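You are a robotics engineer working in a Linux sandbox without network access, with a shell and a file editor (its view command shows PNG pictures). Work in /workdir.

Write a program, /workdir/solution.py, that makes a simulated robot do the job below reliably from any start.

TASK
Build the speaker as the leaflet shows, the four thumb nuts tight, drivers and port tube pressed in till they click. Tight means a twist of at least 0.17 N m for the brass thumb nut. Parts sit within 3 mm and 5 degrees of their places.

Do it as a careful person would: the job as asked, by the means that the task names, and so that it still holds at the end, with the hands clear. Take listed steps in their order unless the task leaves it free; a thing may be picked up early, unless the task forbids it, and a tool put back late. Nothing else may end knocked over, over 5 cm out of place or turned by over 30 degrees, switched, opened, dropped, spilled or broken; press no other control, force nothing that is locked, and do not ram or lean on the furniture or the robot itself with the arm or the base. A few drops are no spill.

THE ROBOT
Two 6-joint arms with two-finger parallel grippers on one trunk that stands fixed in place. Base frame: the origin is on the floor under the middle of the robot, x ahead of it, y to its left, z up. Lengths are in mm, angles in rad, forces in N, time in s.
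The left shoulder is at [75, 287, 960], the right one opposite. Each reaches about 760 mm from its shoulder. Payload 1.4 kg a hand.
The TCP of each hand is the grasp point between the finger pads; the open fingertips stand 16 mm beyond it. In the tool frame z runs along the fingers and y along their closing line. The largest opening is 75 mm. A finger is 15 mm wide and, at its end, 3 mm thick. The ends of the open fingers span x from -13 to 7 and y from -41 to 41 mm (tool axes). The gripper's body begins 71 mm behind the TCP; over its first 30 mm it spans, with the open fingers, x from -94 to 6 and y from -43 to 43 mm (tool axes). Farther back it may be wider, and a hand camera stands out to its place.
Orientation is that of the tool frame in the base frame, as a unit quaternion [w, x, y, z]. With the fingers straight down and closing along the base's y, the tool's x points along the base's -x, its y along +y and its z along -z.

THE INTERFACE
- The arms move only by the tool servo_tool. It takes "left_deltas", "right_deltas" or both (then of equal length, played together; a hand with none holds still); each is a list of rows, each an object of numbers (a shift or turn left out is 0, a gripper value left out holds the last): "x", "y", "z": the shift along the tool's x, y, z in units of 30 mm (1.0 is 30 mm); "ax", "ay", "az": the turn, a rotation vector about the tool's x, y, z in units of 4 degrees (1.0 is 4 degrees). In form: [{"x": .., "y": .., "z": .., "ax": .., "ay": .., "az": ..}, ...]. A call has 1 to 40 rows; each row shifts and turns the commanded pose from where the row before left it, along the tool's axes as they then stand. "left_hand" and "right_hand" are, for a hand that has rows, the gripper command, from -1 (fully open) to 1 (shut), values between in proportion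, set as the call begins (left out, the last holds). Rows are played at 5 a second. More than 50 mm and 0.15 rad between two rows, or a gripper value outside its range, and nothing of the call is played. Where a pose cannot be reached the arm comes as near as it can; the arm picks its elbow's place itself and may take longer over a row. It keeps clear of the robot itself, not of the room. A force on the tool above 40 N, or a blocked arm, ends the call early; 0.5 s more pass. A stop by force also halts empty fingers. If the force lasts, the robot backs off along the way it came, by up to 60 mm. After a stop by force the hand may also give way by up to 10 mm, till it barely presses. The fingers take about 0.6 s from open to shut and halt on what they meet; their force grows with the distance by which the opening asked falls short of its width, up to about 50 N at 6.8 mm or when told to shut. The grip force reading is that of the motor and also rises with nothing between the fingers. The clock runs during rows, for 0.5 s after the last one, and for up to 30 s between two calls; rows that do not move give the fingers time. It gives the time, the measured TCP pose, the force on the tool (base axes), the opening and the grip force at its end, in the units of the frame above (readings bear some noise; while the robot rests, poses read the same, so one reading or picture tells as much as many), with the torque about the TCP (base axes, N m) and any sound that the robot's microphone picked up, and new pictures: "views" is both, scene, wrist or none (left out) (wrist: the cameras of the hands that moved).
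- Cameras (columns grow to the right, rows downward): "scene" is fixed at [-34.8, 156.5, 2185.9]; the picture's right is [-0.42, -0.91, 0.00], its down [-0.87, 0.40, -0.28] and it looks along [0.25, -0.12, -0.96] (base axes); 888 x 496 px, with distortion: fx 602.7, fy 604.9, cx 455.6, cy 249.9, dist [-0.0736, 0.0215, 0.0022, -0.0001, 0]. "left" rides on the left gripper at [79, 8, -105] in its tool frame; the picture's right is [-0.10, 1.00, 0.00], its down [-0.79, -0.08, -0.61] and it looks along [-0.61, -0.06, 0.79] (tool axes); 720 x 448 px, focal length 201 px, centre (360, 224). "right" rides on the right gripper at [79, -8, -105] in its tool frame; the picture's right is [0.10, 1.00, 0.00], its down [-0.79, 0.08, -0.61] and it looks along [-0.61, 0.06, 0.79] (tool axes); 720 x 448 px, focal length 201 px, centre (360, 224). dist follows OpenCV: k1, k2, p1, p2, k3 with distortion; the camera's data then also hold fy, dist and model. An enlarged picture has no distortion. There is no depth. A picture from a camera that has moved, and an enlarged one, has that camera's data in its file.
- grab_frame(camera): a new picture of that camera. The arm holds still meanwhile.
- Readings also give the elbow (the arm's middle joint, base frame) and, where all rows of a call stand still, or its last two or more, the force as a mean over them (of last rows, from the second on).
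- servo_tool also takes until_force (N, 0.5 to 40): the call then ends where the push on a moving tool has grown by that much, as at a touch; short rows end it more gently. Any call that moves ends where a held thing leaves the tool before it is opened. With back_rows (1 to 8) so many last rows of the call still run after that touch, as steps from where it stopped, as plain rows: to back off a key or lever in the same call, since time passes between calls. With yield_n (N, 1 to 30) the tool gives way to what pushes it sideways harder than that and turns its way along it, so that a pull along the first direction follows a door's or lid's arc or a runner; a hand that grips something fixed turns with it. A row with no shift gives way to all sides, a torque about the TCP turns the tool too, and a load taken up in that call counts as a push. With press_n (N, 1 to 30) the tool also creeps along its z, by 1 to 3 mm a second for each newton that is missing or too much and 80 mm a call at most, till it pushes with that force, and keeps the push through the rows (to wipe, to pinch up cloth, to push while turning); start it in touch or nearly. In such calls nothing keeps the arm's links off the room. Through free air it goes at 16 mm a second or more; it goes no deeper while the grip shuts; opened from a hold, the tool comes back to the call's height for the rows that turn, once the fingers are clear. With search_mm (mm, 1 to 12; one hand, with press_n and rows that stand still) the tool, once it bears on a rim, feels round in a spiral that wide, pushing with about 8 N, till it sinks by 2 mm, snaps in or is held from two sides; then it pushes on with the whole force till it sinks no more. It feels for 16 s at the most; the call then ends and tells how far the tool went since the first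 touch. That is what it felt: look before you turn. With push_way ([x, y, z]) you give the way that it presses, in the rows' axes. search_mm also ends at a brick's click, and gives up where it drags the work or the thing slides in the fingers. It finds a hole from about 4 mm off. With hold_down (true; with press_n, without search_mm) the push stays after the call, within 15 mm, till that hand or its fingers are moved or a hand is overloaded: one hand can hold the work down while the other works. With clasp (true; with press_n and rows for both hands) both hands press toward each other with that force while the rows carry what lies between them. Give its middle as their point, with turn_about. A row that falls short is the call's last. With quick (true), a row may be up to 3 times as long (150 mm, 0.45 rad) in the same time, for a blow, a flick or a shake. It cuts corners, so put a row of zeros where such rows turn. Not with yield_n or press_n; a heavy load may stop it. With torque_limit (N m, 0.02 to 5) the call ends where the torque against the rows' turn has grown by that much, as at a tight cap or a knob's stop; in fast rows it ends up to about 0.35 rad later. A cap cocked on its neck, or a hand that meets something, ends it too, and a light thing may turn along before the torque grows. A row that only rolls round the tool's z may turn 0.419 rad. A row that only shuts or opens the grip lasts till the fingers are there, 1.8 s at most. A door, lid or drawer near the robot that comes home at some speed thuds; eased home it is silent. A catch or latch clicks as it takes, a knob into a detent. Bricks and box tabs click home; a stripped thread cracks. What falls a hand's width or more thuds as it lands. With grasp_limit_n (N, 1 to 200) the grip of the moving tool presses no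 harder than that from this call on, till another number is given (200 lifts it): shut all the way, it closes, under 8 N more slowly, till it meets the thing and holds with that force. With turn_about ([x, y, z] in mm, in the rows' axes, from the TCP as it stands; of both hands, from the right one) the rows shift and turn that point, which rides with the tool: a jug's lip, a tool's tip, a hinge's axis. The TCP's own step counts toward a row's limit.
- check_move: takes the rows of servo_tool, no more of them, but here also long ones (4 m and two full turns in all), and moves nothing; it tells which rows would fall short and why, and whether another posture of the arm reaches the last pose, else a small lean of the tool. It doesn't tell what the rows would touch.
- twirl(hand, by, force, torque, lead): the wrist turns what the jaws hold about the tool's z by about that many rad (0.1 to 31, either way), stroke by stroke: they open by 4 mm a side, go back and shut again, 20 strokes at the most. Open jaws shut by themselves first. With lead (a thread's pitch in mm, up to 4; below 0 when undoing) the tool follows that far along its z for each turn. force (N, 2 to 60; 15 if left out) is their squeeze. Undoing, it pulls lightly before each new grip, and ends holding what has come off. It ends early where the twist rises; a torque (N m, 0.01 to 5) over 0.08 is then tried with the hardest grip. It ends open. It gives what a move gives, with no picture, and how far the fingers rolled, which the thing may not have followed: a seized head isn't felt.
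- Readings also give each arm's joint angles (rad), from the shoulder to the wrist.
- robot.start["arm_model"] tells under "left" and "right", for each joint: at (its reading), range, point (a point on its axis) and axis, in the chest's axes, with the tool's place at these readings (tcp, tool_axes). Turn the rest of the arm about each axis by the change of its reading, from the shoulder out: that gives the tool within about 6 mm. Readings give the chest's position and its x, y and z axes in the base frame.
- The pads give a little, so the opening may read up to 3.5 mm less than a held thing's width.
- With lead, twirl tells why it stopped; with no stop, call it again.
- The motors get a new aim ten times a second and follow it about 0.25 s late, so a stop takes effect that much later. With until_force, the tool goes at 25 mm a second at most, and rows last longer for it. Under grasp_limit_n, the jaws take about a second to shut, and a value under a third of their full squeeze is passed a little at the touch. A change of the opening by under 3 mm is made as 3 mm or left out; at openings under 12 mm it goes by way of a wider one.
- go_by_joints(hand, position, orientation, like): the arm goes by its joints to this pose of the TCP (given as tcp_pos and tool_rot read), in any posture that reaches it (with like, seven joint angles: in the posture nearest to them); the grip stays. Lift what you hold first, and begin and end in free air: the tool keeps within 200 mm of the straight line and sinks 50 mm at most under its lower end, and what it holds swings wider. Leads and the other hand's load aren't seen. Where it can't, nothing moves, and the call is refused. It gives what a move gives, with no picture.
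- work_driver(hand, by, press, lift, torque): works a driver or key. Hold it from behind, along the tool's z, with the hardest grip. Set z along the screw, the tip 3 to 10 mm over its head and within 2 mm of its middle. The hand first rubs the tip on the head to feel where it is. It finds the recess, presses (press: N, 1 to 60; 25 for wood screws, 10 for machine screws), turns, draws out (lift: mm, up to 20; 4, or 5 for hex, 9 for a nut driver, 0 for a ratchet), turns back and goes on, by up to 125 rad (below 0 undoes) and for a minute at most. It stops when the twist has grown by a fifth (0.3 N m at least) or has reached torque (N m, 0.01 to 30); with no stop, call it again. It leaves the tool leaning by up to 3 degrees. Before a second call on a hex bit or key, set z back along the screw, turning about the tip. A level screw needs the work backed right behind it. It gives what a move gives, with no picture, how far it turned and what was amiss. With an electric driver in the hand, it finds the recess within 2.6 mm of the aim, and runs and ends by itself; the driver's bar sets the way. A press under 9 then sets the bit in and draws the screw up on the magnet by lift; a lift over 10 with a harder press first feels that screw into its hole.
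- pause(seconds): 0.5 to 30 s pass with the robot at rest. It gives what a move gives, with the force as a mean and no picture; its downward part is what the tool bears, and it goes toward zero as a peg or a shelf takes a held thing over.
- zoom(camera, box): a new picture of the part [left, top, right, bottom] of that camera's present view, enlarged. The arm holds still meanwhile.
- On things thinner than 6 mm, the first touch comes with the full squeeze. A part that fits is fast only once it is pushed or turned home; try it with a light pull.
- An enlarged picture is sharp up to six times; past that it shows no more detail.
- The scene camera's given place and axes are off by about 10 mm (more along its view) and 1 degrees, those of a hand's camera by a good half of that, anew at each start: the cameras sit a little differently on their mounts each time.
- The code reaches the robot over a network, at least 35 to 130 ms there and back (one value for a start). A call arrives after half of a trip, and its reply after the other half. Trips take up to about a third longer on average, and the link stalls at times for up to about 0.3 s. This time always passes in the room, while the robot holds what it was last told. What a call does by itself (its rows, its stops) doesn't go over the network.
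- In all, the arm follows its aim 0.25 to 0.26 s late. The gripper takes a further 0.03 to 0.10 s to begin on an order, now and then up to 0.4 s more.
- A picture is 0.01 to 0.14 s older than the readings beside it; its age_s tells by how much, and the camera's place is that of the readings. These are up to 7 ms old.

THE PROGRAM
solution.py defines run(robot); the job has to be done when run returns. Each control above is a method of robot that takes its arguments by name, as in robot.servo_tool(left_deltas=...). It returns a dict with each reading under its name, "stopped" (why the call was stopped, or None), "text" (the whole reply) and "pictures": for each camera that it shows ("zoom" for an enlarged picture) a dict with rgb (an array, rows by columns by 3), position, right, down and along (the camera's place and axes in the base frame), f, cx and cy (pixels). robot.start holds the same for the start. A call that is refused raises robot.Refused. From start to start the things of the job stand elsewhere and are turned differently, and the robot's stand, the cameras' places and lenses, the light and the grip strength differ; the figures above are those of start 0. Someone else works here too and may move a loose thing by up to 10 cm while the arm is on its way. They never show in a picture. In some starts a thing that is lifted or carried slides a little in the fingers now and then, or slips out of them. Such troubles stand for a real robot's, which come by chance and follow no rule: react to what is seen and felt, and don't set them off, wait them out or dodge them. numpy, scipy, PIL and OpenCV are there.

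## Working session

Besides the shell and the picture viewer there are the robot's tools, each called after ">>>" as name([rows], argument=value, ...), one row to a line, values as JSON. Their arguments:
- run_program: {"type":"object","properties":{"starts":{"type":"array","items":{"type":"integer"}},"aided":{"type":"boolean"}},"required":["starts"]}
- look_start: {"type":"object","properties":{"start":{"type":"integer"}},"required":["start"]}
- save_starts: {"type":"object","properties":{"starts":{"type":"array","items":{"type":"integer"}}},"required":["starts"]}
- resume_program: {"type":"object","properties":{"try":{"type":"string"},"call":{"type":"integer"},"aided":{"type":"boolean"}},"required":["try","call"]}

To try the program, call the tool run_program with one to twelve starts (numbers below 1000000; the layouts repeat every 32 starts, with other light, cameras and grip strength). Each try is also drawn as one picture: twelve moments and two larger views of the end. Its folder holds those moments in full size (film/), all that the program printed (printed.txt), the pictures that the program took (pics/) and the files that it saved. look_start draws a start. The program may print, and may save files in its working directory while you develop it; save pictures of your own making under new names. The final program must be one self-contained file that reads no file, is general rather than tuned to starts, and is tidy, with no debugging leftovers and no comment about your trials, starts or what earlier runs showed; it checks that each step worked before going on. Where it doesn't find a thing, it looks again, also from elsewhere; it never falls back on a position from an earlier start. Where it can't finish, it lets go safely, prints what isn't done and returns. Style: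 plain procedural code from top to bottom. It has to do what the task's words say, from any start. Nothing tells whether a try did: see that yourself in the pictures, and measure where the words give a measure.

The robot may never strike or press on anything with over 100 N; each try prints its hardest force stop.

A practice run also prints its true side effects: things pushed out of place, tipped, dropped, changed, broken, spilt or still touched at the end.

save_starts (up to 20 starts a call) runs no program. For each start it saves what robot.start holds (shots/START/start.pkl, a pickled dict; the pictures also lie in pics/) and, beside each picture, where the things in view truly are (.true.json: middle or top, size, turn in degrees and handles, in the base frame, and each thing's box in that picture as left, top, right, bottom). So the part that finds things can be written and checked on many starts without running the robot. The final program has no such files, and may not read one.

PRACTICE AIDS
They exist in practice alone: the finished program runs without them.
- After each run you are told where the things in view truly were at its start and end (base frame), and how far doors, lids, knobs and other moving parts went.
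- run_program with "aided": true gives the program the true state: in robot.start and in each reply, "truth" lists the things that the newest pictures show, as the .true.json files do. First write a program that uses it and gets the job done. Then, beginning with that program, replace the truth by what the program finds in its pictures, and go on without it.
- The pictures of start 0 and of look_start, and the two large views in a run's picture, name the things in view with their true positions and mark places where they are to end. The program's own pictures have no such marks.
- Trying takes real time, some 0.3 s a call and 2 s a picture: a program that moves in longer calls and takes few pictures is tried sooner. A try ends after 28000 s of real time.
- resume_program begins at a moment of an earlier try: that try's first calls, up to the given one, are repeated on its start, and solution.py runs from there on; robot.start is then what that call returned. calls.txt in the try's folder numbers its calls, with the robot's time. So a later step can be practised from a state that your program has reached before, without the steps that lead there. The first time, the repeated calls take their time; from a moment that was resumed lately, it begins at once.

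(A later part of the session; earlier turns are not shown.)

```bash
cd /workdir && wc -l src/* && cat src/a_geometry* src/b_kin* src/c_shapes*
```

```text
  105 src/a_geometry.py
   84 src/b_kinematics.py
  114 src/c_shapes.py
  223 src/d_kinds.py
  149 src/e_moving.py
  150 src/f_seeing.py
  395 src/g_survey.py
  155 src/h_planning.py
  179 src/i_handling.py
  282 src/j_building.py
 1836 total
"""Builds the speaker kit. Lengths are in mm; a pose is a 4 x 4 matrix in the base frame."""
from functools import lru_cache
from types import SimpleNamespace

import cv2
import numpy as np
from scipy import ndimage
from scipy.optimize import least_squares
from scipy.spatial import ConvexHull
from scipy.spatial.transform import Rotation

HANDS = ('left', 'right')
TABLE = 740.0
UP = np.array([0.0, 0.0, 1.0])

cell = SimpleNamespace()


class Record(SimpleNamespace):
    """Named values; a record is equal only to itself."""
    __eq__, __ne__, __hash__ = object.__eq__, object.__ne__, object.__hash__


class Trouble(Exception):
    """An attempt did not work; another one may."""


class Defeat(Exception):
    """The job cannot be finished."""


# ---------------------------------------------------------------- geometry

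def unit(v):
    v = np.asarray(v, float)
    return v / np.maximum(np.linalg.norm(v, axis=-1, keepdims=True), 1e-9)


def shift(x=0.0, y=0.0, z=0.0):
    at = np.stack(np.broadcast_arrays(x, y, z), -1)
    pose = np.tile(np.eye(4), at.shape[:-1] + (1, 1))
    pose[..., :3, 3] = at
    return pose


def spin(axis, degrees):
    angle = np.radians(degrees)
    i, j = {'x': (1, 2), 'y': (2, 0), 'z': (0, 1)}[axis]
    pose = np.tile(np.eye(4), np.shape(angle) + (1, 1))
    pose[..., i, i] = pose[..., j, j] = np.cos(angle)
    pose[..., j, i], pose[..., i, j] = np.sin(angle), -np.sin(angle)
    return pose


def frame(at, axes):
    pose = shift(*at)
    pose[:3, :3] = Rotation.from_matrix(axes).as_matrix()
    return pose


def inv(pose):
    return np.linalg.inv(pose)


def apply(pose, points):
    points = np.asarray(points, float)
    if points.ndim == 1:
        return pose[..., :3, :3] @ points + pose[..., :3, 3]
    return points @ np.swapaxes(pose[..., :3, :3], -1, -2) + pose[..., None, :3, 3]


def nudge(pose, twist):
    """The pose, shifted by twist[:3] and turned about its own origin by the rotation vector twist[3:] (rad)."""
    moved = shift(*(pose[:3, 3] + twist[:3]))
    moved[:3, :3] = Rotation.from_rotvec(twist[3:]).as_matrix() @ pose[:3, :3]
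    return moved


def twist_between(a, b):
    turn = b[..., :3, :3] @ np.swapaxes(a[..., :3, :3], -1, -2)
    return np.concatenate([b[..., :3, 3] - a[..., :3, 3], Rotation.from_matrix(turn).as_rotvec()], -1)


def gap(a, b):
    """Distance (mm) and angle (degrees) between two poses."""
    twist = twist_between(a, b)
    return np.linalg.norm(twist[..., :3], axis=-1), np.degrees(np.linalg.norm(twist[..., 3:], axis=-1))


def heading(pose):
    return np.degrees(np.arctan2(pose[..., 1, 0], pose[..., 0, 0]))


def level(pose, z):
    return shift(*pose[:2, 3], z) @ spin('z', heading(pose))


def product(*families):
    """Every product of one pose from each family."""
    poses = np.eye(4)[None]
    for family in families:
        poses = (poses[:, None] @ np.reshape(family, (-1, 4, 4))).reshape(-1, 4, 4)
    return poses


# ---------------------------------------------------------------- the arms

FEET = {'left': shift(60, 300, 960), 'right': shift(60, -300, 960)}
UPPER_ARM, FOREARM, CRANK, WRIST = 264.0, 252.3, 13.75, 74.0
WRIST_TO_TCP = np.array([44.3, 0.0, 166.3])
JOINT_LOW = np.array([-140.0, -88.0, 42.0, -88.0, -88.0, -118.0])
JOINT_HIGH = np.array([140.0, 118.0, 175.0, 88.0, 88.0, 118.0])

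# What the readings do not know: 6 joint offsets (degrees), the sag of 4 joints (degrees per metre of lever),
# the foot's shift and lean, and the camera's shift and turn on its mount.
FLAWS_USUAL = np.r_[np.zeros(6), 2.5, -3.0, 12.5, 13.0, np.zeros(11)]
FLAWS_SPREAD = np.r_[np.full(6, 2.5), 2.0, 2.0, 2.5, 2.5, 4.0, 4.0, 4.0, 0.5, 0.5, 4.0, 4.0, 8.0, 0.5, 0.5, 0.5]


def links(joints):
    """Frames at the shoulder, elbow, wrist bend, wrist swing and TCP, from the arm's foot."""
    q = np.moveaxis(joints, -1, 0)
    shoulder = spin('z', -q[0]) @ shift(20) @ spin('y', q[1])
    elbow = shoulder @ shift(z=UPPER_ARM) @ spin('y', q[2] - CRANK)
    bend = elbow @ shift(z=FOREARM) @ spin('y', q[3] + CRANK)
    swing = bend @ shift(z=WRIST) @ spin('x', -q[4])
    return shoulder, elbow, bend, swing, swing @ spin('z', -q[5]) @ shift(*WRIST_TO_TCP)


def solve_joints(tool):
    """Joint angles (degrees) for tool poses given from the arm's foot; an arm that is too short comes out straight."""
    wrist = apply(tool, -WRIST_TO_TCP)
    azimuth = np.degrees(np.arctan2(wrist[..., 1], wrist[..., 0]))
    axes = spin('z', -azimuth) @ tool
    pitch = np.arctan2(axes[..., 0, 2], axes[..., 2, 2]) % (2 * np.pi)
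    out = np.hypot(wrist[..., 0], wrist[..., 1]) - 20 - WRIST * np.sin(pitch)
    up = wrist[..., 2] - WRIST * np.cos(pitch)
    fold = np.arccos(np.clip((out ** 2 + up ** 2 - UPPER_ARM ** 2 - FOREARM ** 2) / (2 * UPPER_ARM * FOREARM), -1, 1))
    lean = np.arctan2(out, up) - np.arctan2(FOREARM * np.sin(fold), UPPER_ARM + FOREARM * np.cos(fold))
    swing, roll = np.arcsin(np.clip(axes[..., 1, 2], -1, 1)), -np.arctan2(axes[..., 1, 0], axes[..., 1, 1])
    joints = np.degrees(np.stack([np.radians(-azimuth), lean, fold, pitch - lean - fold, swing, roll], -1))
    return joints + (0, 0, CRANK, -CRANK, 0, 0)


def joint_errors(flaws, joints):
    *hinges, tool = links(joints)
    weight_at = apply(tool, np.array([-44.0, 0.0, -110.0]))
    axes = [hinge[..., :3, 1] for hinge in hinges[:3]] + [-hinges[3][..., :3, 0]]
    errors = np.zeros(np.shape(joints)) + flaws[:6]
    for j, (hinge, axis) in enumerate(zip(hinges, axes)):
        errors[..., j + 1] += flaws[6 + j] * np.cross(axis, hinge[..., :3, 3] - weight_at)[..., 2] / 1000
    return errors


def true_foot(hand, flaws):
    return nudge(FEET[hand], np.r_[flaws[10:13], np.radians(flaws[13:15]), 0])


def true_tool(hand, flaws, read):
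    joints = solve_joints(inv(FEET[hand]) @ read)
    return true_foot(hand, flaws) @ links(joints + joint_errors(flaws, joints))[-1]


def true_mount(hand, flaws):
    return nudge(cell.mounts[hand], np.r_[flaws[15:18], np.radians(flaws[18:])])


def true_camera(hand, flaws, told):
    return true_tool(hand, flaws, told @ inv(cell.mounts[hand])) @ true_mount(hand, flaws)


def joints_for(hand, tool):
    """The joint readings at which the tool truly stands at these poses."""
    flaws = cell.flaws[hand]
    joints = solve_joints(inv(true_foot(hand, flaws)) @ tool)
    return joints - joint_errors(flaws, joints - flaws[:6])


def tool_for(hand, joints):
    flaws = cell.flaws[hand]
    return true_foot(hand, flaws) @ links(joints + joint_errors(flaws, joints))[-1]


def leeway(hand, tool):
    """Degrees between the joints and their nearest stop at these poses."""
    joints = joints_for(hand, tool)
    return np.minimum(joints - JOINT_LOW, JOINT_HIGH - joints).min(-1)


# ---------------------------------------------------------------- shapes
# A solid is convex and is given by its corners. An edge point is a place and a direction.

def block(x0, x1, y0, y1, z0, z1):
    return np.array([(x, y, z) for x in (x0, x1) for y in (y0, y1) for z in (z0, z1)], float)


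def rounded(x, y, z, radius):
    """A block about the origin with rounded edges."""
    bulge = radius * (unit(block(0, 1, 0, 1, 0, 1)[1:]) - 1)
    return np.vstack([((x, y, z) + bulge) * signs for signs in block(-1, 1, -1, 1, -1, 1)])


def ring(radius, z, x=0.0, y=0.0, count=48):
    a = np.arange(count) * 2 * np.pi / count
    return np.c_[x + radius * np.cos(a), y + radius * np.sin(a), np.full(count, z), -np.sin(a), np.cos(a), 0 * a]


def drum(radius, z0, z1, x=0.0, y=0.0):
    return np.vstack([ring(radius, z, x, y)[:, :3] for z in (z0, z1)])


def lathe(*profile):
    """A round solid from pairs of a radius and a height."""
    return np.vstack([ring(radius, z)[:, :3] for radius, z in profile])


def loop(corners, step=3.0):
    """Evenly spaced edge points round a closed polygon."""
    corners = np.vstack([corners, corners[:1]]).astype(float)
    sides = np.diff(corners, axis=0)
    ends = np.r_[0, np.cumsum(np.linalg.norm(sides, axis=1))]
    along = np.arange(step / 2, ends[-1], step)
    side = np.searchsorted(ends, along) - 1
    return np.c_[corners[side] + (along - ends[side])[:, None] * unit(sides[side]), unit(sides[side])]


def rectangle(x, y, z, step=3.0):
    return loop([(-x, -y, z), (x, -y, z), (x, y, z), (-x, y, z)], step)


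def flip(edges):
    return edges * (1, 1, 1, -1, -1, -1)


def planes_of(solids):
    """The faces of each solid, as rows of an outward normal and an offset."""
    faces = [np.unique(ConvexHull(solid).equations.round(4), axis=0) for solid in solids]
    return np.array([np.resize(planes, (max(map(len, faces)), 4)) for planes in faces], 'float32')


def crossings(points, eye, planes, inset):
    """Where the lines from the points (0) to the eye (1) enter and leave each solid."""
    outside = np.einsum('nk,spk->nsp', np.float32(points), planes[..., :3], optimize=True) + planes[..., 3] + np.float32(inset)
    rate = planes[..., :3] @ np.float32(eye) + planes[..., 3] + np.float32(inset) - outside
    at = -outside / np.where(rate == 0, np.float32(1e-6), rate)
    return np.where(rate < 0, at, -np.inf).max(-1), np.where(rate >= 0, at, np.inf).min(-1)


def outline(solid, eye, step=2.0):
    """The edge points at which a solid stands out against its background."""
    along = unit(solid.mean(0) - eye)
    right = unit(np.cross(along, (0.31, 0.53, 0.79)))
    flat = (solid - eye) @ np.c_[right, np.cross(right, along)] / np.maximum((solid - eye) @ along, 5)[:, None]
    return loop(solid[cv2.convexHull(np.float32(flat * 1000), returnPoints=False)[:, 0]], step)


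def joint_outline(kind, eye, step=2.0):
    """The outline of a thing's first two solids, taken together."""
    parts = [outline(solid, eye, step) for solid in kind.solids[:2]]
    return np.vstack([edges[np.greater(*crossings(edges[:, :3], eye, kind.planes[other, None], 0.1))[:, 0]]
                      for edges, other in zip(parts, (1, 0))])


def skin(solids, step):
    """Points on the solids' surfaces."""
    points = []
    for solid in solids:
        for a, b, c in solid[ConvexHull(solid).simplices]:
            n = int(max(np.linalg.norm(v) for v in (b - a, c - a, c - b)) * 1.5 / step) + 1
            u, v = np.triu_indices(n + 1)
            points.append(a + np.outer(u, b - a) / n + np.outer(n - v, c - a) / n)
    points = np.vstack([solid for solid in solids if len(solid) < 30] + points)
    return points[np.unique(np.round(points / step), axis=0, return_index=True)[1]]


# Sections of a finger: height along the tool's z, back edge, thickness.
FINGER = [(16, -6, 3.2), (-11, -28, 7.6), (-34, -53, 17.5), (-44, -94, 21), (-62, -94, 25)]
HAND_BODY = [block(-96, 8, -48, 48, -105, -59), block(66, 98, -17, 17, -135, -101), block(-20, 70, -8, 8, -135, -115)]
WRIST_BODY = [block(-76, -12, -32, 32, -200, -105)]


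def fingers(opening):
    sections = [block(back, 6, opening / 2, opening / 2 + thick, z, z)[::2] for z, back, thick in FINGER]
    return [np.vstack(pair) * (1, side, 1) for side in (1, -1) for pair in zip(sections, sections[1:])]


FINGER_POINTS = skin(fingers(0)[:4], 5.0)
BODY_POINTS = np.vstack([skin(HAND_BODY, 9.0), skin(WRIST_BODY, 18.0)])


def hand_points(opening):
    finger = FINGER_POINTS + (0, opening / 2, 0)
    return np.vstack([finger, finger * (1, -1, 1), BODY_POINTS])


def fingertip_edges(opening):
    """The outline of both fingertips as the hand's own camera sees it."""
    corners = np.array([(6, 11.5, -20), (6, 7.6, -11), (6, 3.2, 15.2), (6, 2.5, 16), (6, 0.4, 15.6), (-6, 0, 15.5), (-17, 0, 2), (-26, 0, -12)])
    edges = loop(corners + (0, opening / 2, 0), 0.7)
    edges = edges[:np.argmin(np.linalg.norm(edges[:, :3] - corners[-1] - (0, opening / 2, 0), axis=1))]
    return np.vstack([edges, flip(edges * (1, -1, 1, 1, -1, 1))])
```

```bash
cd /workdir && cat src/d_kinds* src/e_moving*
```

```text
# ---------------------------------------------------------------- the things of the job

def define(name, solids, edges, spills=np.zeros((0, 4, 4)), floor=None, **more):
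    """A kind of thing, in its own frame.

    edges(eye, up)  the edge points to look for, by shade
    colour          the shade by which it stands out from afar
    rests, spills   the ways in which it lies at first, and after a fall
    stages          the ways in which it can be set down
    floor           the half sizes and the height of a surface on which other things may lie
    """
    points = skin(solids, 7.0)
    centre = (points.min(0) + points.max(0)) / 2
    size = np.linalg.norm(points - centre, axis=1).max()
    return Record(name=name, solids=solids, planes=planes_of(solids), edges=edges, points=points, middle=centre, size=size,
                  spills=spills, floor=floor, **more)


def middle(thing):
    return apply(thing.pose, thing.kind.middle)


def turns(count):
    return spin('z', np.arange(count) * 360 / count)


def resting(solids, *ways, axis='y', sector=360):
    """Poses on a plane at height 0. A way of resting is a tilt about the axis, and the number of headings to try in the sector."""
    poses = [np.zeros((0, 4, 4))]
    for tilt, headings in ways:
        tipped = apply(spin(axis, tilt), np.vstack(solids))
        centre = (tipped.min(0) + tipped.max(0)) / 2
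        poses.append(product(spin('z', np.arange(headings) * sector / headings), shift(-centre[0], -centre[1], -tipped[:, 2].min()), spin(axis, tilt)))
    return np.vstack(poses)


def pinches(span, depth, lines, leans=np.arange(-21, 43, 7)):
    """Grips that close to a span along the y of each line, with the fingertips that deep past it."""
    return span, product(lines, spin('y', 180 - leans), shift(z=depth - 16))


def mirrored(solid, *signs):
    return [solid * (x, y, 1) for x, y in signs]


ENDS, SIDES, CORNERS = [(1, 1), (-1, 1)], [(1, 1), (1, -1)], [(1, 1), (-1, -1), (1, -1), (-1, 1)]
EITHER_WAY = spin('z', [0, -5, 5, 180, 175, 185])
UNIQUE, BOX, ROUND, ALL_ROUND = turns(1), product(turns(2), spin('x', [0, 180])), turns(24), np.arange(-180, 180, 7.5)
BOARD_TOP, RIM = TABLE + 8, TABLE + 85

# A parts board has its origin on its green surface.
BOARD_RIM = mirrored(block(-160, 160, 134, 140, -8, 4), *SIDES) + mirrored(block(154, 160, -140, 140, -8, 4), *ENDS)


def board_edges(eye, up):
    inner = np.vstack([rectangle(154, 134, z, 5.0) for z in (0, 4)])
    faces_eye = np.cross(inner[:, 3:], eye - inner[:, :3])[:, 2] > 0
    return [('green', inner[faces_eye == (inner[:, 2] == 0)]), ('wood', outline(block(-160, 160, -140, 140, -8, 4), eye, 5.0))]


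BOARD = define('parts board', BOARD_RIM + [block(-160, 160, -140, 140, -8, 0)], board_edges, floor=(160, 140, 0))

# The cabinet has its origin in the middle of its rim; x runs from the terminals to the port.
STUDS, STUD_TOP = [(124 * x, 40 * y) for x, y in CORNERS], 24.0
PEGS, SLOT = [(-64, -18), (-26, 18)], -2.0
RIBS = [block(x - 1.4, x + 1.4, -29, 29, -70, -60) for x in (-112, -76, 32, 68)]
SLOT_POSTS = [post + (SLOT, 0, 0) for post in mirrored(block(5.25, 11.2, 36, 43, -70, -4), *CORNERS)]
RED_TERMINAL = block(-156, -140, 5, 19, -58, -44)
CABINET_SOLIDS = (mirrored(block(-140, 140, 43, 55, -85, 0), *SIDES) + mirrored(block(128, 140, -55, 55, -85, 0), *ENDS)
                  + mirrored(block(114, 128, 30, 43, -70, 0), *CORNERS) + SLOT_POSTS + RIBS + mirrored(RED_TERMINAL, *SIDES)
                  + [block(x - 3, x + 3, y - 3, y + 3, 0, STUD_TOP) for x, y in STUDS] + [block(-140, 140, -55, 55, -85, -70)])


def cabinet_edges(eye, up):
    half = [(114, -43), (114, -30), (128, -30), (128, 30), (114, 30), (114, 43)]
    inner = loop([(x * side, y * side, 0) for side in (1, -1) for x, y in half], 4.0)
    faces_eye = np.cross(inner[:, 3:], eye - inner[:, :3])[:, 2] > 8
    light = [inner[faces_eye & (np.abs(inner[:, 0] - SLOT) > 14)] - (0, 0, 69.5, 0, 0, 0)]
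    for x in (rib[:, 0].mean() for rib in RIBS):
        side = np.sign(eye[0] - x)
        if abs(eye[0] - x) > 35:
            face = loop([(x + 1.35 * side, y * side, z) for y, z in ((-28, -60.3), (28, -60.3), (28, -69.5), (-28, -69.5))])
            light.append(face[face[:, 5] == 0])
    tops = np.vstack([rectangle(2.95, 3.5, 0, 2.0) + (*post[:, :2].mean(0), -4, 0, 0, 0) for post in SLOT_POSTS])
    light.append(tops[np.abs(tops[:, 1]) < 42.5])
    return [('wood', rectangle(140, 55, 0, 4.0)), ('wood', flip(inner)), ('light', np.vstack(light)), ('red', outline(RED_TERMINAL, eye, 3.0))]


CABINET = define('cabinet', CABINET_SOLIDS, cabinet_edges, colour='wood', rests=product(EITHER_WAY, shift(z=85)), symmetry=UNIQUE, floor=(136, 51, -70),
                 grips=[pinches(19, 14, product(shift(SLOT, 0, -14), turns(2), shift(y=45.5), turns(2), shift(4)))], stages=product(turns(24), shift(z=85)))

# The crossover has its origin on top of its plate.
CROSSOVER_SOLIDS = [drum(11.9, 0, 25.8), block(-27, 27, -26, 26, -2, 0), drum(5.25, 0, 15, -17.8, 17.1), block(12, 24, -23.2, -15.4, 0, 8)]


def crossover_edges(eye, up):
    holes = np.vstack([flip(ring(2.6, 0, 19 * side, 18 * side, 12)) for side in (1, -1)])
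    return [('orange', joint_outline(CROSSOVER, eye)), ('orange', holes), ('lemon', outline(CROSSOVER_SOLIDS[2], eye)),
            ('white', outline(CROSSOVER_SOLIDS[3][1::2], eye))]


CROSSOVER = define('crossover', CROSSOVER_SOLIDS, crossover_edges, colour='orange', rests=product(turns(24), shift(z=6)), symmetry=UNIQUE,
                   grips=[pinches(24, 4, product(shift(z=17), turns(2), spin('z', np.arange(-90, 11, 10))))], stages=product(turns(12), shift(z=6)))

PAD_SOLID = rounded(15, 27, 20, 4)


def pad_edges(eye, up):
    axis = np.argmax(np.abs(up))
    top = PAD_SOLID[PAD_SOLID[:, axis] * np.sign(up[axis]) > PAD_SOLID[:, axis].max() - 1.8]
    return [('grey', outline(PAD_SOLID, eye)), ('light', outline(top, eye, 3.0))]


PAD = define('damping pad', [PAD_SOLID], pad_edges, colour='light', rests=resting([PAD_SOLID], (0, 12), sector=180), symmetry=BOX,
             spills=np.vstack([resting([PAD_SOLID], (90, 12), axis=axis, sector=180) for axis in 'xy']),
             stages=np.vstack([resting([PAD_SOLID], (0, 6), sector=180)] + [resting([PAD_SOLID], (18, 8), (90, 5), axis=axis) for axis in 'xy']),
             grips=[pinches(30, 4, product(shift(0, [-14, 0, 14], 15), spin('z', 90))), pinches(54, 4, shift(z=16)),
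                    pinches(54, -2, UNIQUE, ALL_ROUND), pinches(30, -8, spin('z', 90), np.arange(37.5, 143, 7.5)),
                    pinches(40, 4, product(shift(10), spin('y', 90), spin('z', 90)))])

BRACE_SOLID = rounded(42, 4.5, 34, 1.2)


def brace_edges(eye, up):
    side = np.sign(eye[1])
    window = ring(20, 4.5) @ np.kron(np.eye(2), spin('x', -90 * side)[:3, :3]).T
    ends = [edges[np.abs(edges[:, 4]) > 0.9] for edges in (outline(BRACE_SOLID, eye, 0.5), rectangle(41.65, 3.5, 33.65, 0.5))]
    return [('timber', np.vstack([outline(BRACE_SOLID, eye, 3.0), *ends, flip(window) if abs(eye[1]) > 25 else window[:0]]))]


def window_pinches(span, turn, out, leans):
    """Grips for a brace that lies flat, with one finger in its window."""
    line = spin('y', turn) @ shift(out) @ spin('x', -90) @ spin('z', 90)
    return span, np.vstack([pinches(span, 3.5 - lean / 10, product(line, turns(2), shift(3 - lean / 5.5)), np.array([lean]))[1] for lean in leans])


BRACE_HOLDER = shift(-30, 85) @ spin('z', 90)
BRACE = define('window brace', [BRACE_SOLID], brace_edges, colour='wood', rests=resting([BRACE_SOLID], (0, 12), sector=180), symmetry=BOX,
               spills=product(turns(24)[:12], shift(z=[5, 22]), np.vstack([UNIQUE, *(spin(axis, [-38, -18, 18, 38]) for axis in 'xy')]), spin('x', 90)),
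               stages=resting([BRACE_SOLID], (0, 9), (90, 6), axis='x', sector=180),
               grips=[pinches(9, 7, shift(3, 0, 26)), window_pinches(24, 0, 30, (0, 20, 40, 45, 50)), window_pinches(16, 90, 26, (0, 20))])

# The baffle has its origin on its white top face.
WOOFER_HOLES, TWEETER_HOLE, PORT_HOLE = (-82.0, 32.0), -25.0, 92.4
BAFFLE_SOLID = rounded(140, 55, 6, 2.5) - (0, 0, 6)
BAFFLE_HOLES = np.vstack([ring(24.4, 0, x) for x in WOOFER_HOLES] + [ring(16.5, 0, TWEETER_HOLE, 0, 36), ring(15.4, 0, PORT_HOLE, 0, 36)]
                         + [ring(3.3, 0, x, y, 12) for x, y in STUDS])


def baffle_edges(eye, up):
    return [('white', rectangle(139.2, 54.2, -0.3, 4.0)), ('white', flip(BAFFLE_HOLES))]


BAFFLE = define('baffle', [BAFFLE_SOLID], baffle_edges, colour='white', rests=product(EITHER_WAY, shift(z=26)), symmetry=UNIQUE, floor=(140, 55, 0),
                grips=[pinches(17, 4, product(shift(-0.5, 0, -6.5), spin('z', [90, -90])))], stages=product(turns(24), shift(z=12)))

# The round parts have their origin in the middle of their top face.
NUT_SOLIDS = [lathe((11.2, 0), (11.95, -0.75), (11.95, -9.2), (11.2, -10)), drum(7, -15, -10)]
WOOFER_SOLIDS = [lathe((28, 0), (29, -1), (29, -9)), lathe((23.5, -9), (23.5, -14), (16, -30)), lathe((17, -30), (17, -40), (16, -41))]
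TWEETER_SOLIDS = [lathe((20.3, 0), (21, -0.7), (21, -8.8)), drum(15.5, -27, -9)]
TUBE_SOLIDS = [lathe((17.9, 0), (18.9, -1), (18.9, -9.1)), lathe((14.25, -9), (14.25, -52.7), (12.9, -54))]


def nut_edges(eye, up):
    return [('brass', joint_outline(NUT, eye, 1.5)), ('light', np.vstack([flip(ring(3.3, 0, count=16)), ring(3.3, -15, count=16)]))]


def woofer_edges(eye, up):
    cone = ring(19.2, -2.5)
    cone[:, :3] += (eye - cone[:, :3]) * 2.5 / max(eye[2] + 2.5, 20)
    inner = ('yellow', cone) if eye[2] > 20 else ('dark', flip(ring(23.5, -9.6)))
    return [('dark', outline(WOOFER_SOLIDS[0], eye)), ('dark', outline(WOOFER_SOLIDS[2], eye)), inner]


def tweeter_edges(eye, up):
    magnet = outline(TWEETER_SOLIDS[1], eye, 1.5)
    return [('dark', outline(TWEETER_SOLIDS[0], eye, 1.5)), ('metal', magnet if up[2] < 0.7 else magnet[:0])]


def tube_edges(eye, up):
    return [('red', joint_outline(TUBE, eye, 1.5))]


def round_kind(name, solids, edges, colour, depth, foot, rests, lying):
    """A round part is held by its widest ring, that far below its top face; upside down, by its foot (a width and a depth)."""
    leans = np.arange(-135, 136, 7.5)
    grips = [pinches(2 * solids[0][:, 0].max(), 4, shift(z=-depth), leans), pinches(foot[0], 4, shift(z=-foot[1]), 180 + leans[11:-11])]
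    return define(name, solids, edges, colour=colour, symmetry=ROUND, grips=grips, rests=resting(solids, (0, 1), *rests),
                  spills=resting(solids, (180, 1), (155, 8), (lying, 16), (lying - 22, 12), (20, 8)), stages=resting(solids, (0, 1), (lying, 12), (105, 8), (180, 1)))


NUT = round_kind('thumb nut', NUT_SOLIDS, nut_edges, 'yellow', 5, (23.9, 8.5), [(32, 8), (90, 12), (180, 1)], 90)
NUT.stages = np.vstack([NUT.stages, resting(NUT_SOLIDS, (20, 8))])
WOOFER = round_kind('woofer', WOOFER_SOLIDS, woofer_edges, 'yellow', 3, (34, 36), [], 69)
TWEETER = round_kind('tweeter', TWEETER_SOLIDS, tweeter_edges, 'dark', 3, (31, 21), [], 72)
TUBE = round_kind('port tube', TUBE_SOLIDS, tube_edges, 'red', 4, (28.5, 46), [(85, 24), (180, 1)], 85)
for short, length in ((NUT, 15), (TUBE, 54)):
    short.grips.append(pinches(length, 4, shift(z=-length / 2) @ spin('x', [90, -90]), np.zeros(1)))

# What stands round the job: the robot's chest, and the leaflet, whose origin is in the middle of its foot.
CHEST = define('chest', [block(60, 165, -430, 430, TABLE, 900)], None)
SHEET = apply(spin('y', 27), block(0, 2, -210, 210, 0, 297))
LEAFLET = define('leaflet', [block(x, 150, -212, 212, 0, 2 * x + 20) for x in range(0, 130, 10)], lambda eye, up: [('white', outline(SHEET, eye, 6.0))])
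LEAFLET.planes = planes_of([SHEET])


def leaflet_step(kind, places, engages, within, rests=0.0, gape=10.0, force=200, slack=4.0):
    """A step of the leaflet. The places are in the cabinet's frame. On its way down the part engages between two heights
    over its place, lined up within so many mm; it is let go at the height where it rests, the jaws parting by the gape."""
    return Record(kind=kind, places=places, engages=engages, within=within, rests=rests, gape=gape, force=force, slack=slack)


STEPS = {step.kind: step for step in [
    leaflet_step(CROSSOVER, [shift(-45, 0, -67.5)], (13, 13), 0.8, gape=8),
    leaflet_step(PAD, [shift(x, 0, -50) for x in (-94, 50)], (10, 10), 1.0, rests=4, gape=4, force=8, slack=2.2),
    leaflet_step(BRACE, [shift(SLOT, 0, -36) @ spin('z', 90)], (70, 66), 0.7),
    leaflet_step(BAFFLE, [shift(z=12)], (24, 24), 1.0, gape=8),
    leaflet_step(NUT, [shift(x, y, 32.5) for x, y in STUDS], (6.5, 6.5), 0.9),
    leaflet_step(WOOFER, [shift(x, 0, 21) for x in WOOFER_HOLES], (32, 8), 1.3, rests=3, gape=8),
    leaflet_step(TWEETER, [shift(TWEETER_HOLE, 0, 21)], (18, 16), 1.0, rests=3, gape=8),
    leaflet_step(TUBE, [shift(PORT_HOLE, 0, 21)], (45, 42), 1.2, rests=3, gape=8)]}


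# ---------------------------------------------------------------- moving

MAP_CORNER, MAP_SIZE = np.array([60, -760]), np.array([860, 1520])
SWING = np.array([0.45, 0.0, 0.0, 0.0, -0.5, 0.6])
PARKED = {'left': np.array([-45.0, -25, 110, 72, 0, 0]), 'right': np.array([55.0, -25, 110, 72, 0, 0])}


def call(name, **arguments):
    try:
        reply = getattr(cell.robot, name)(**arguments)
    except cell.robot.Refused as refusal:
        raise Trouble(f'{name} was refused: {refusal}') from None
    if reply.get('time_s') is not None:
        cell.readings.update(reply)
    cell.sounds += str(reply.get('heard') or '')
    return reply


def read_tool(hand):
    axes = Rotation.from_quat(np.roll(cell.readings[hand + '_tool_rot'], -1)).as_matrix()
    return frame(cell.readings[hand + '_tcp_pos'], axes)


def tool(hand):
    return true_tool(hand, cell.flaws[hand], read_tool(hand))


def width(hand):
    return cell.readings[hand + '_width']


def stance(x, y, z, yaw=0.0, tilt=0.0):
    """The tool pointing down, its fingertips tilted away from its camera's side."""
    return shift(x, y, z) @ spin('z', yaw) @ spin('y', 180 - np.asarray(tilt))


def height_map(things, margin):
    """The height of whatever lies within the margin of each square millimetre."""
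    solids = [apply(thing.pose, solid) for thing in things for solid in thing.kind.solids]
    heights = np.full(MAP_SIZE, TABLE, 'float32')
    for solid in sorted(solids, key=lambda corners: corners[:, 2].max()):
        outline = cv2.convexHull(np.round(solid[:, :2] - MAP_CORNER)[:, ::-1].astype('int32'))
        cv2.fillConvexPoly(heights, outline, float(solid[:, 2].max()))
    return cv2.dilate(heights, cv2.getStructuringElement(cv2.MORPH_ELLIPSE, (2 * margin + 1,) * 2))


def headroom(heights, poses, points):
    """How far points that ride on these poses could be lowered before they touch."""
    room = []
    for some in np.array_split(np.float32(poses), 1 + len(poses) // 300):
        placed = np.float32(points) @ some[:, :3, :3].transpose(0, 2, 1) + some[:, None, :3, 3]
        x, y = (np.clip(placed[..., k] - (MAP_CORNER[k] - 0.5), 0, MAP_SIZE[k] - 1).astype('int32') for k in (0, 1))
        room.append((placed[..., 2] - heights[x, y]).min(1))
    return np.concatenate(room)


def standing(*left_out):
    return [thing for thing in cell.things if thing is not cell.held and thing not in left_out]


def aims_for(hand, way, extra=0.0):
    """The commands that bring the tool to these poses, given how far the soft joints lagged last."""
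    joints = joints_for(hand, np.asarray(way)) + cell.lags[hand] + extra
    return FEET[hand] @ links(np.clip(joints, JOINT_LOW - (0, 0, 10, 0, 0, 0), JOINT_HIGH))[-1]


def servo(hand, aims, pace=30.0, opening=None, rest=1, **options):
    """Play the way through these commanded poses, at most that many mm a row. Tells whether the torque limit ended it."""
    rows, last = [], cell.aims[hand]
    for aim in aims:
        distance, angle = gap(last, aim)
        count = int(max(distance / pace, angle / min(pace / 2, 24 if 'quick' in options else 8))) + 1
        step = twist_between(last, aim) / count
        for k in range(count):
            back = nudge(last, step * k)[:3, :3].T
            values = np.r_[back @ step[:3] / 30, np.degrees(back @ step[3:]) / 4]
            rows.append(dict(zip(('x', 'y', 'z', 'ax', 'ay', 'az'), values.tolist())))
        last = aim
    rows += [{'x': 0.0}] * rest
    if opening is not None:
        options[hand + '_hand'] = float(np.clip(1 - opening / 37.5, -1, 1))
    for first in range(0, len(rows), 40):
        stopped = call('servo_tool', **{hand + '_deltas': rows[first:first + 40]}, **options)['stopped']
        if stopped:
            cell.aims[hand] = read_tool(hand)
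            if 'torque_limit' in options:
                return True
            raise Trouble(stopped)
    cell.aims[hand] = last
    return False


def renew_aim(hand):
    """A stop leaves the commanded pose unknown by some mm; in free air, set it outright."""
    aim = cell.aims[hand]
    call('go_by_joints', hand=hand, position=aim[:3, 3].tolist(), like=list(cell.readings[hand + '_joint angles']),
         orientation=np.roll(Rotation.from_matrix(aim[:3, :3]).as_quat(), 1).tolist())


def grip(hand, opening, force=200):
    servo(hand, [], opening=opening, rest=2 if force > 50 else 5, grasp_limit_n=force)


def note_lag(hand, trust=1.0):
    aim, read = (solve_joints(inv(FEET[hand]) @ pose) for pose in (cell.aims[hand], read_tool(hand)))
    cell.lags[hand] += trust * (aim - read - cell.lags[hand])


def push(hand, *way, pace=5.0, **options):
    return servo(hand, aims_for(hand, way), pace, **options)


def come_down(hand, goal, drop, way=(), pace=12.0, **options):
    """Come to a pose from above and from one side, so that each joint's play is taken up the same way every time."""
    down = shift(z=[drop, drop - 1, 7, 4.5, 2.5, 1, 0]) @ goal
    aims = aims_for(hand, [*way, down[0], *down])
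    aims[-8] = aims_for(hand, down[0], SWING)
    servo(hand, aims, pace, **options)


def settle(hand, goal, way=(), pace=15.0, trust=0.6, **options):
    """Come to a pose in free air, and learn the joints' lag there."""
    come_down(hand, goal, 11, way, pace, **options)
    note_lag(hand, trust)


def park(hand):
    travel(hand, tool_for(hand, PARKED[hand]))


def travel(hand, goal, opening=None):
    """Go to a pose by way of the joints, over everything that stands in between."""
    if leeway(hand, goal) < -12:
        raise Trouble('a place is out of reach')
    if cell.active != hand:
        park(cell.active)
    cell.active = hand
    start, end = joints_for(hand, tool(hand)), joints_for(hand, goal)
    way = tool_for(hand, np.linspace(start, end, int(np.abs((end - start) / (1, 1, 1, 1.5, 1.5, 1.7)).max() / 4.2) + 2))
    points = hand_points(max(width(hand), opening or 0))
    if cell.held:
        points = np.vstack([points, apply(cell.in_hand, cell.held.kind.points)])
    needed = way[:, 2, 3] + np.maximum(18 - headroom(height_map(standing(), 14), way, points), 0)
    apart = np.abs(np.subtract.outer(*[np.arange(len(way))] * 2))
    way[:, 2, 3] = (needed - 25 * np.maximum(apart - 1, 0)).max(1)
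    way = way if way[-1, 2, 3] > goal[2, 3] + 11 else way[:-1]
    settle(hand, goal, way, 32.0 if cell.held else 45.0, 1.0, opening=opening)
```

```bash
cd /workdir && cat src/f_seeing*
```

```text
# ---------------------------------------------------------------- pictures and edge fitting
# A shade mixes the logarithms of red, green and blue, in one or more ways. Going along an edge, it is higher on the left.

SHADES = {'wood': [(1.5, 0, -1.0)], 'light': [(0.33, 0.34, 0.33)], 'dark': [(-0.33, -0.34, -0.33)], 'green': [(-1.0, 1.5, -0.5)],
          'white': [(0, 0.3, 0.7)], 'orange': [(1.2, -0.7, -0.5)], 'yellow': [(0.3, 0.4, -0.7)], 'brass': [(0.3, 0.4, -0.7), (0.1, 0.1, 0.1)], 'red': [(0.9, -0.9, 0)],
          'lemon': [(-0.3, 1.0, -0.7)], 'grey': [(0.1, -1.0, 1.0), (0.2, 0.2, 0.2), (-0.2, -0.2, -0.2)],
          'timber': [(1.2, 0, -1.2), (0.25, 0.25, 0.25), (-0.25, -0.25, -0.25)], 'metal': [(0.25, 0.25, 0.25), (-0.25, -0.25, -0.25)]}
PICTURE = np.array([720, 448])


def to_pixels(view, points):
    local = apply(inv(view.pose), points)
    return local[..., :2] / np.maximum(local[..., 2:], 1.0) * view.f + view.centre


def on_plane(view, pixels, z):
    rays = np.c_[(pixels - view.centre) / view.f, np.ones(len(pixels))] @ view.pose[:3, :3].T
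    return view.pose[:3, 3] + rays * (z - view.pose[2, 3]) / np.minimum(rays[:, 2:], -0.02)


def camera_of(picture):
    return frame(picture['position'], np.c_[picture['right'], picture['down'], picture['along']])


def make_view(hand, picture, opening):
    colours = np.float32(picture['rgb']) + 12
    view = Record(hand=hand, opening=opening, told=camera_of(picture), f=picture['f'], centre=np.array([picture['cx'], picture['cy']]),
                  log=np.log(colours), smooth=cv2.GaussianBlur(colours, (0, 0), 0.9))
    locate_view(view)
    return view


def locate_view(view):
    """Give a view its true pose, and mask what the hand hides."""
    flaws = cell.flaws[view.hand]
    view.pose = true_mount(view.hand, flaws)
    hidden = np.zeros(PICTURE[::-1], 'uint8')
    for solid in fingers(view.opening) + [block(-96, 10, -52, 52, -85, -59)]:
        cv2.fillConvexPoly(hidden, cv2.convexHull(to_pixels(view, solid).astype('int32')), 1)
    view.free = 1 - cv2.dilate(hidden, np.ones((2 * int(2.5 + view.f / 250) + 1,) * 2))
    view.pose = true_camera(view.hand, flaws, view.told)


@lru_cache(20)
def shade(view, name, blur=1):
    return np.atleast_3d(cv2.GaussianBlur(view.log @ np.float32(SHADES[name]).T, (0, 0), blur))


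def lookup(image, pixels):
    x, y = (np.clip(pixels[..., k], 0, PICTURE[k] - 1).astype('int32') for k in (0, 1))
    return image[y, x]


def in_sight(view, pixels):
    return ((pixels > 3) & (pixels < PICTURE - 3)).all(-1) & (lookup(view.free, pixels) > 0)


def unhidden(points, eye, things):
    """Which of the points can be seen from the eye past these things."""
    seen = np.ones(len(points), bool)
    for thing in things:
        enter, leave = crossings(apply(inv(thing.pose), points), apply(inv(thing.pose), eye), thing.kind.planes, 0.5)
        seen &= (np.maximum(enter, 0) > np.minimum(leave, 1)).all(1)
    return seen


def visible_edges(view, kind, pose, screens):
    """A thing's edge points that this view should show, by shade, in the thing's frame."""
    eye = view.pose[:3, 3]
    groups = kind.edges(apply(inv(pose), eye), pose[2, :3])
    points = apply(pose, np.vstack([edges[:, :3] for _, edges in groups]))
    seen = in_sight(view, to_pixels(view, points))
    ray = apply(pose, kind.middle) - eye
    near = [thing for thing in screens
            if np.linalg.norm(np.cross(unit(ray), middle(thing) - eye)) < kind.size + thing.kind.size]
    seen[seen] = unhidden(points[seen], eye, near + [SimpleNamespace(kind=kind, pose=pose)])
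    ends = np.cumsum([len(edges) for _, edges in groups])
    return [(name, edges[keep]) for (name, edges), keep in zip(groups, np.split(seen, ends)) if keep.any()]


def edge_pixels(view, pose, edges):
    points = apply(pose, edges[:, :3])
    pixels = to_pixels(view, points)
    along = unit(to_pixels(view, points + 0.2 * edges[:, 3:] @ pose[:3, :3].T) - pixels)
    return points, pixels, np.c_[-along[:, 1], along[:, 0]]


def match_edges(view, pose, groups, reach):
    """Rows of: the edge point, the pixel at which its edge was found, the edge's normal, and its strength."""
    steps = np.arange(-reach - 1.5, reach + 1.6, 0.5)
    found = [np.zeros((0, 8))]
    for name, edges in groups:
        _, pixels, normals = edge_pixels(view, pose, edges)
        across = pixels[:, None] + steps[:, None] * normals[:, None]
        colours = cv2.remap(view.smooth, np.float32(across - 0.5), None, cv2.INTER_LINEAR, borderMode=cv2.BORDER_REPLICATE)
        profile = colours / colours.mean(1, keepdims=True) @ np.transpose(SHADES[name])
        drop = (profile[:, :-4] - profile[:, 4:]).max(-1) * in_sight(view, across[:, 2:-2])
        appeal = np.minimum(drop, 0.15 + 0.2 * drop) * np.exp(-0.5 * (steps[2:-2] / reach) ** 2)
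        best = np.argmax(appeal[:, 1:-1], 1) + 1
        before, peak, after = (drop[np.arange(len(best)), best + k] for k in (-1, 0, 1))
        offset = steps[best + 2] + 0.5 * np.clip(0.5 * (before - after) / np.minimum(before - 2 * peak + after, -1e-9), -1, 1)
        found.append(np.c_[edges[:, :3], pixels + offset[:, None] * normals, normals, np.clip(peak / 0.08, 0, 1)])
    return np.vstack(found)


def fit(views, kind, start, prior, spread, screens=(), reaches=(8, 5, 3, 2), axes=np.eye(3)):
    """Bring a thing's edges onto those in the pictures. The spread (mm, degrees, along the axes) holds the pose near the prior."""
    pose, root = start, np.kron(np.eye(2), axes) / np.r_[spread[:3], np.radians(spread[3:])]
    firm = root @ root.T
    grains = [max(1.0, 0.3 * view.f / np.linalg.norm(start[:3, 3] - view.pose[:3, 3])) for view in views]
    for turn, reach in enumerate(reaches):
        if turn in (0, len(reaches) - 2):
            groups = [visible_edges(view, kind, pose, screens) for view in views]
        matches = [match_edges(view, pose, group, reach * grain) for view, group, grain in zip(views, groups, grains)]
        strength = np.concatenate([found[:, 7] for found in matches])
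        for _ in range(4):
            misses, slopes = [], []
            for view, found, grain in zip(views, matches, grains):
                points, normals = apply(pose, found[:, :3]), found[:, 5:7]
                local = apply(inv(view.pose), points)
                pull = np.c_[normals, -(normals * local[:, :2]).sum(1) / local[:, 2]] * view.f / local[:, 2:] @ view.pose[:3, :3].T
                misses.append(((found[:, 3:5] - to_pixels(view, points)) * normals).sum(1) / grain)
                slopes.append(np.c_[pull, np.cross(points - pose[:3, 3], pull)] / grain)
            miss, slope = np.concatenate(misses), np.vstack(slopes)
            weight = strength / (1 + (miss / (0.3 * reach)) ** 2) ** 2 / 2
            info = slope.T * weight @ slope
            pose = nudge(pose, np.linalg.solve(info + firm, slope.T * weight @ miss + firm @ twist_between(pose, prior)))
    good = strength * np.exp(-(miss / 1.2) ** 4)
    return SimpleNamespace(pose=pose, info=info, shown=len(good), count=good.sum(), share=good.sum() / (len(good) + 12))


def search(views, kind, guesses, span, screens=(), keep=3):
    """Shift each guess over the table's plane; return the poses whose edges agree best with the pictures."""
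    grid = np.mgrid[-1:1:21j, -1:1:21j, 0:1].reshape(3, -1).T * span
    ranked = []
    for pose in guesses:
        score, count = np.zeros(len(grid)), 8
        for view in views:
            blur = int(np.clip(round(span / 14 * view.f / np.linalg.norm(pose[:3, 3] - view.pose[:3, 3])), 1, 9))
            for name, edges in visible_edges(view, kind, pose, screens):
                points, _, normals = edge_pixels(view, pose, edges[::2 + len(edges) // 40])
                pixels = to_pixels(view, points + grid[:, None])
                inner, outer = pixels - blur * normals, pixels + blur * normals
                drop = (lookup(shade(view, name, blur), inner) - lookup(shade(view, name, blur), outer)).max(-1)
                score += (np.clip(drop, -0.2, 0.2) * in_sight(view, inner) * in_sight(view, outer)).sum(1)
                count += len(points)
        ranked.append((score.max() / count, shift(*grid[score.argmax()]) @ pose))
    return [pose for _, pose in sorted(ranked, key=lambda entry: -entry[0])[:keep]]
```

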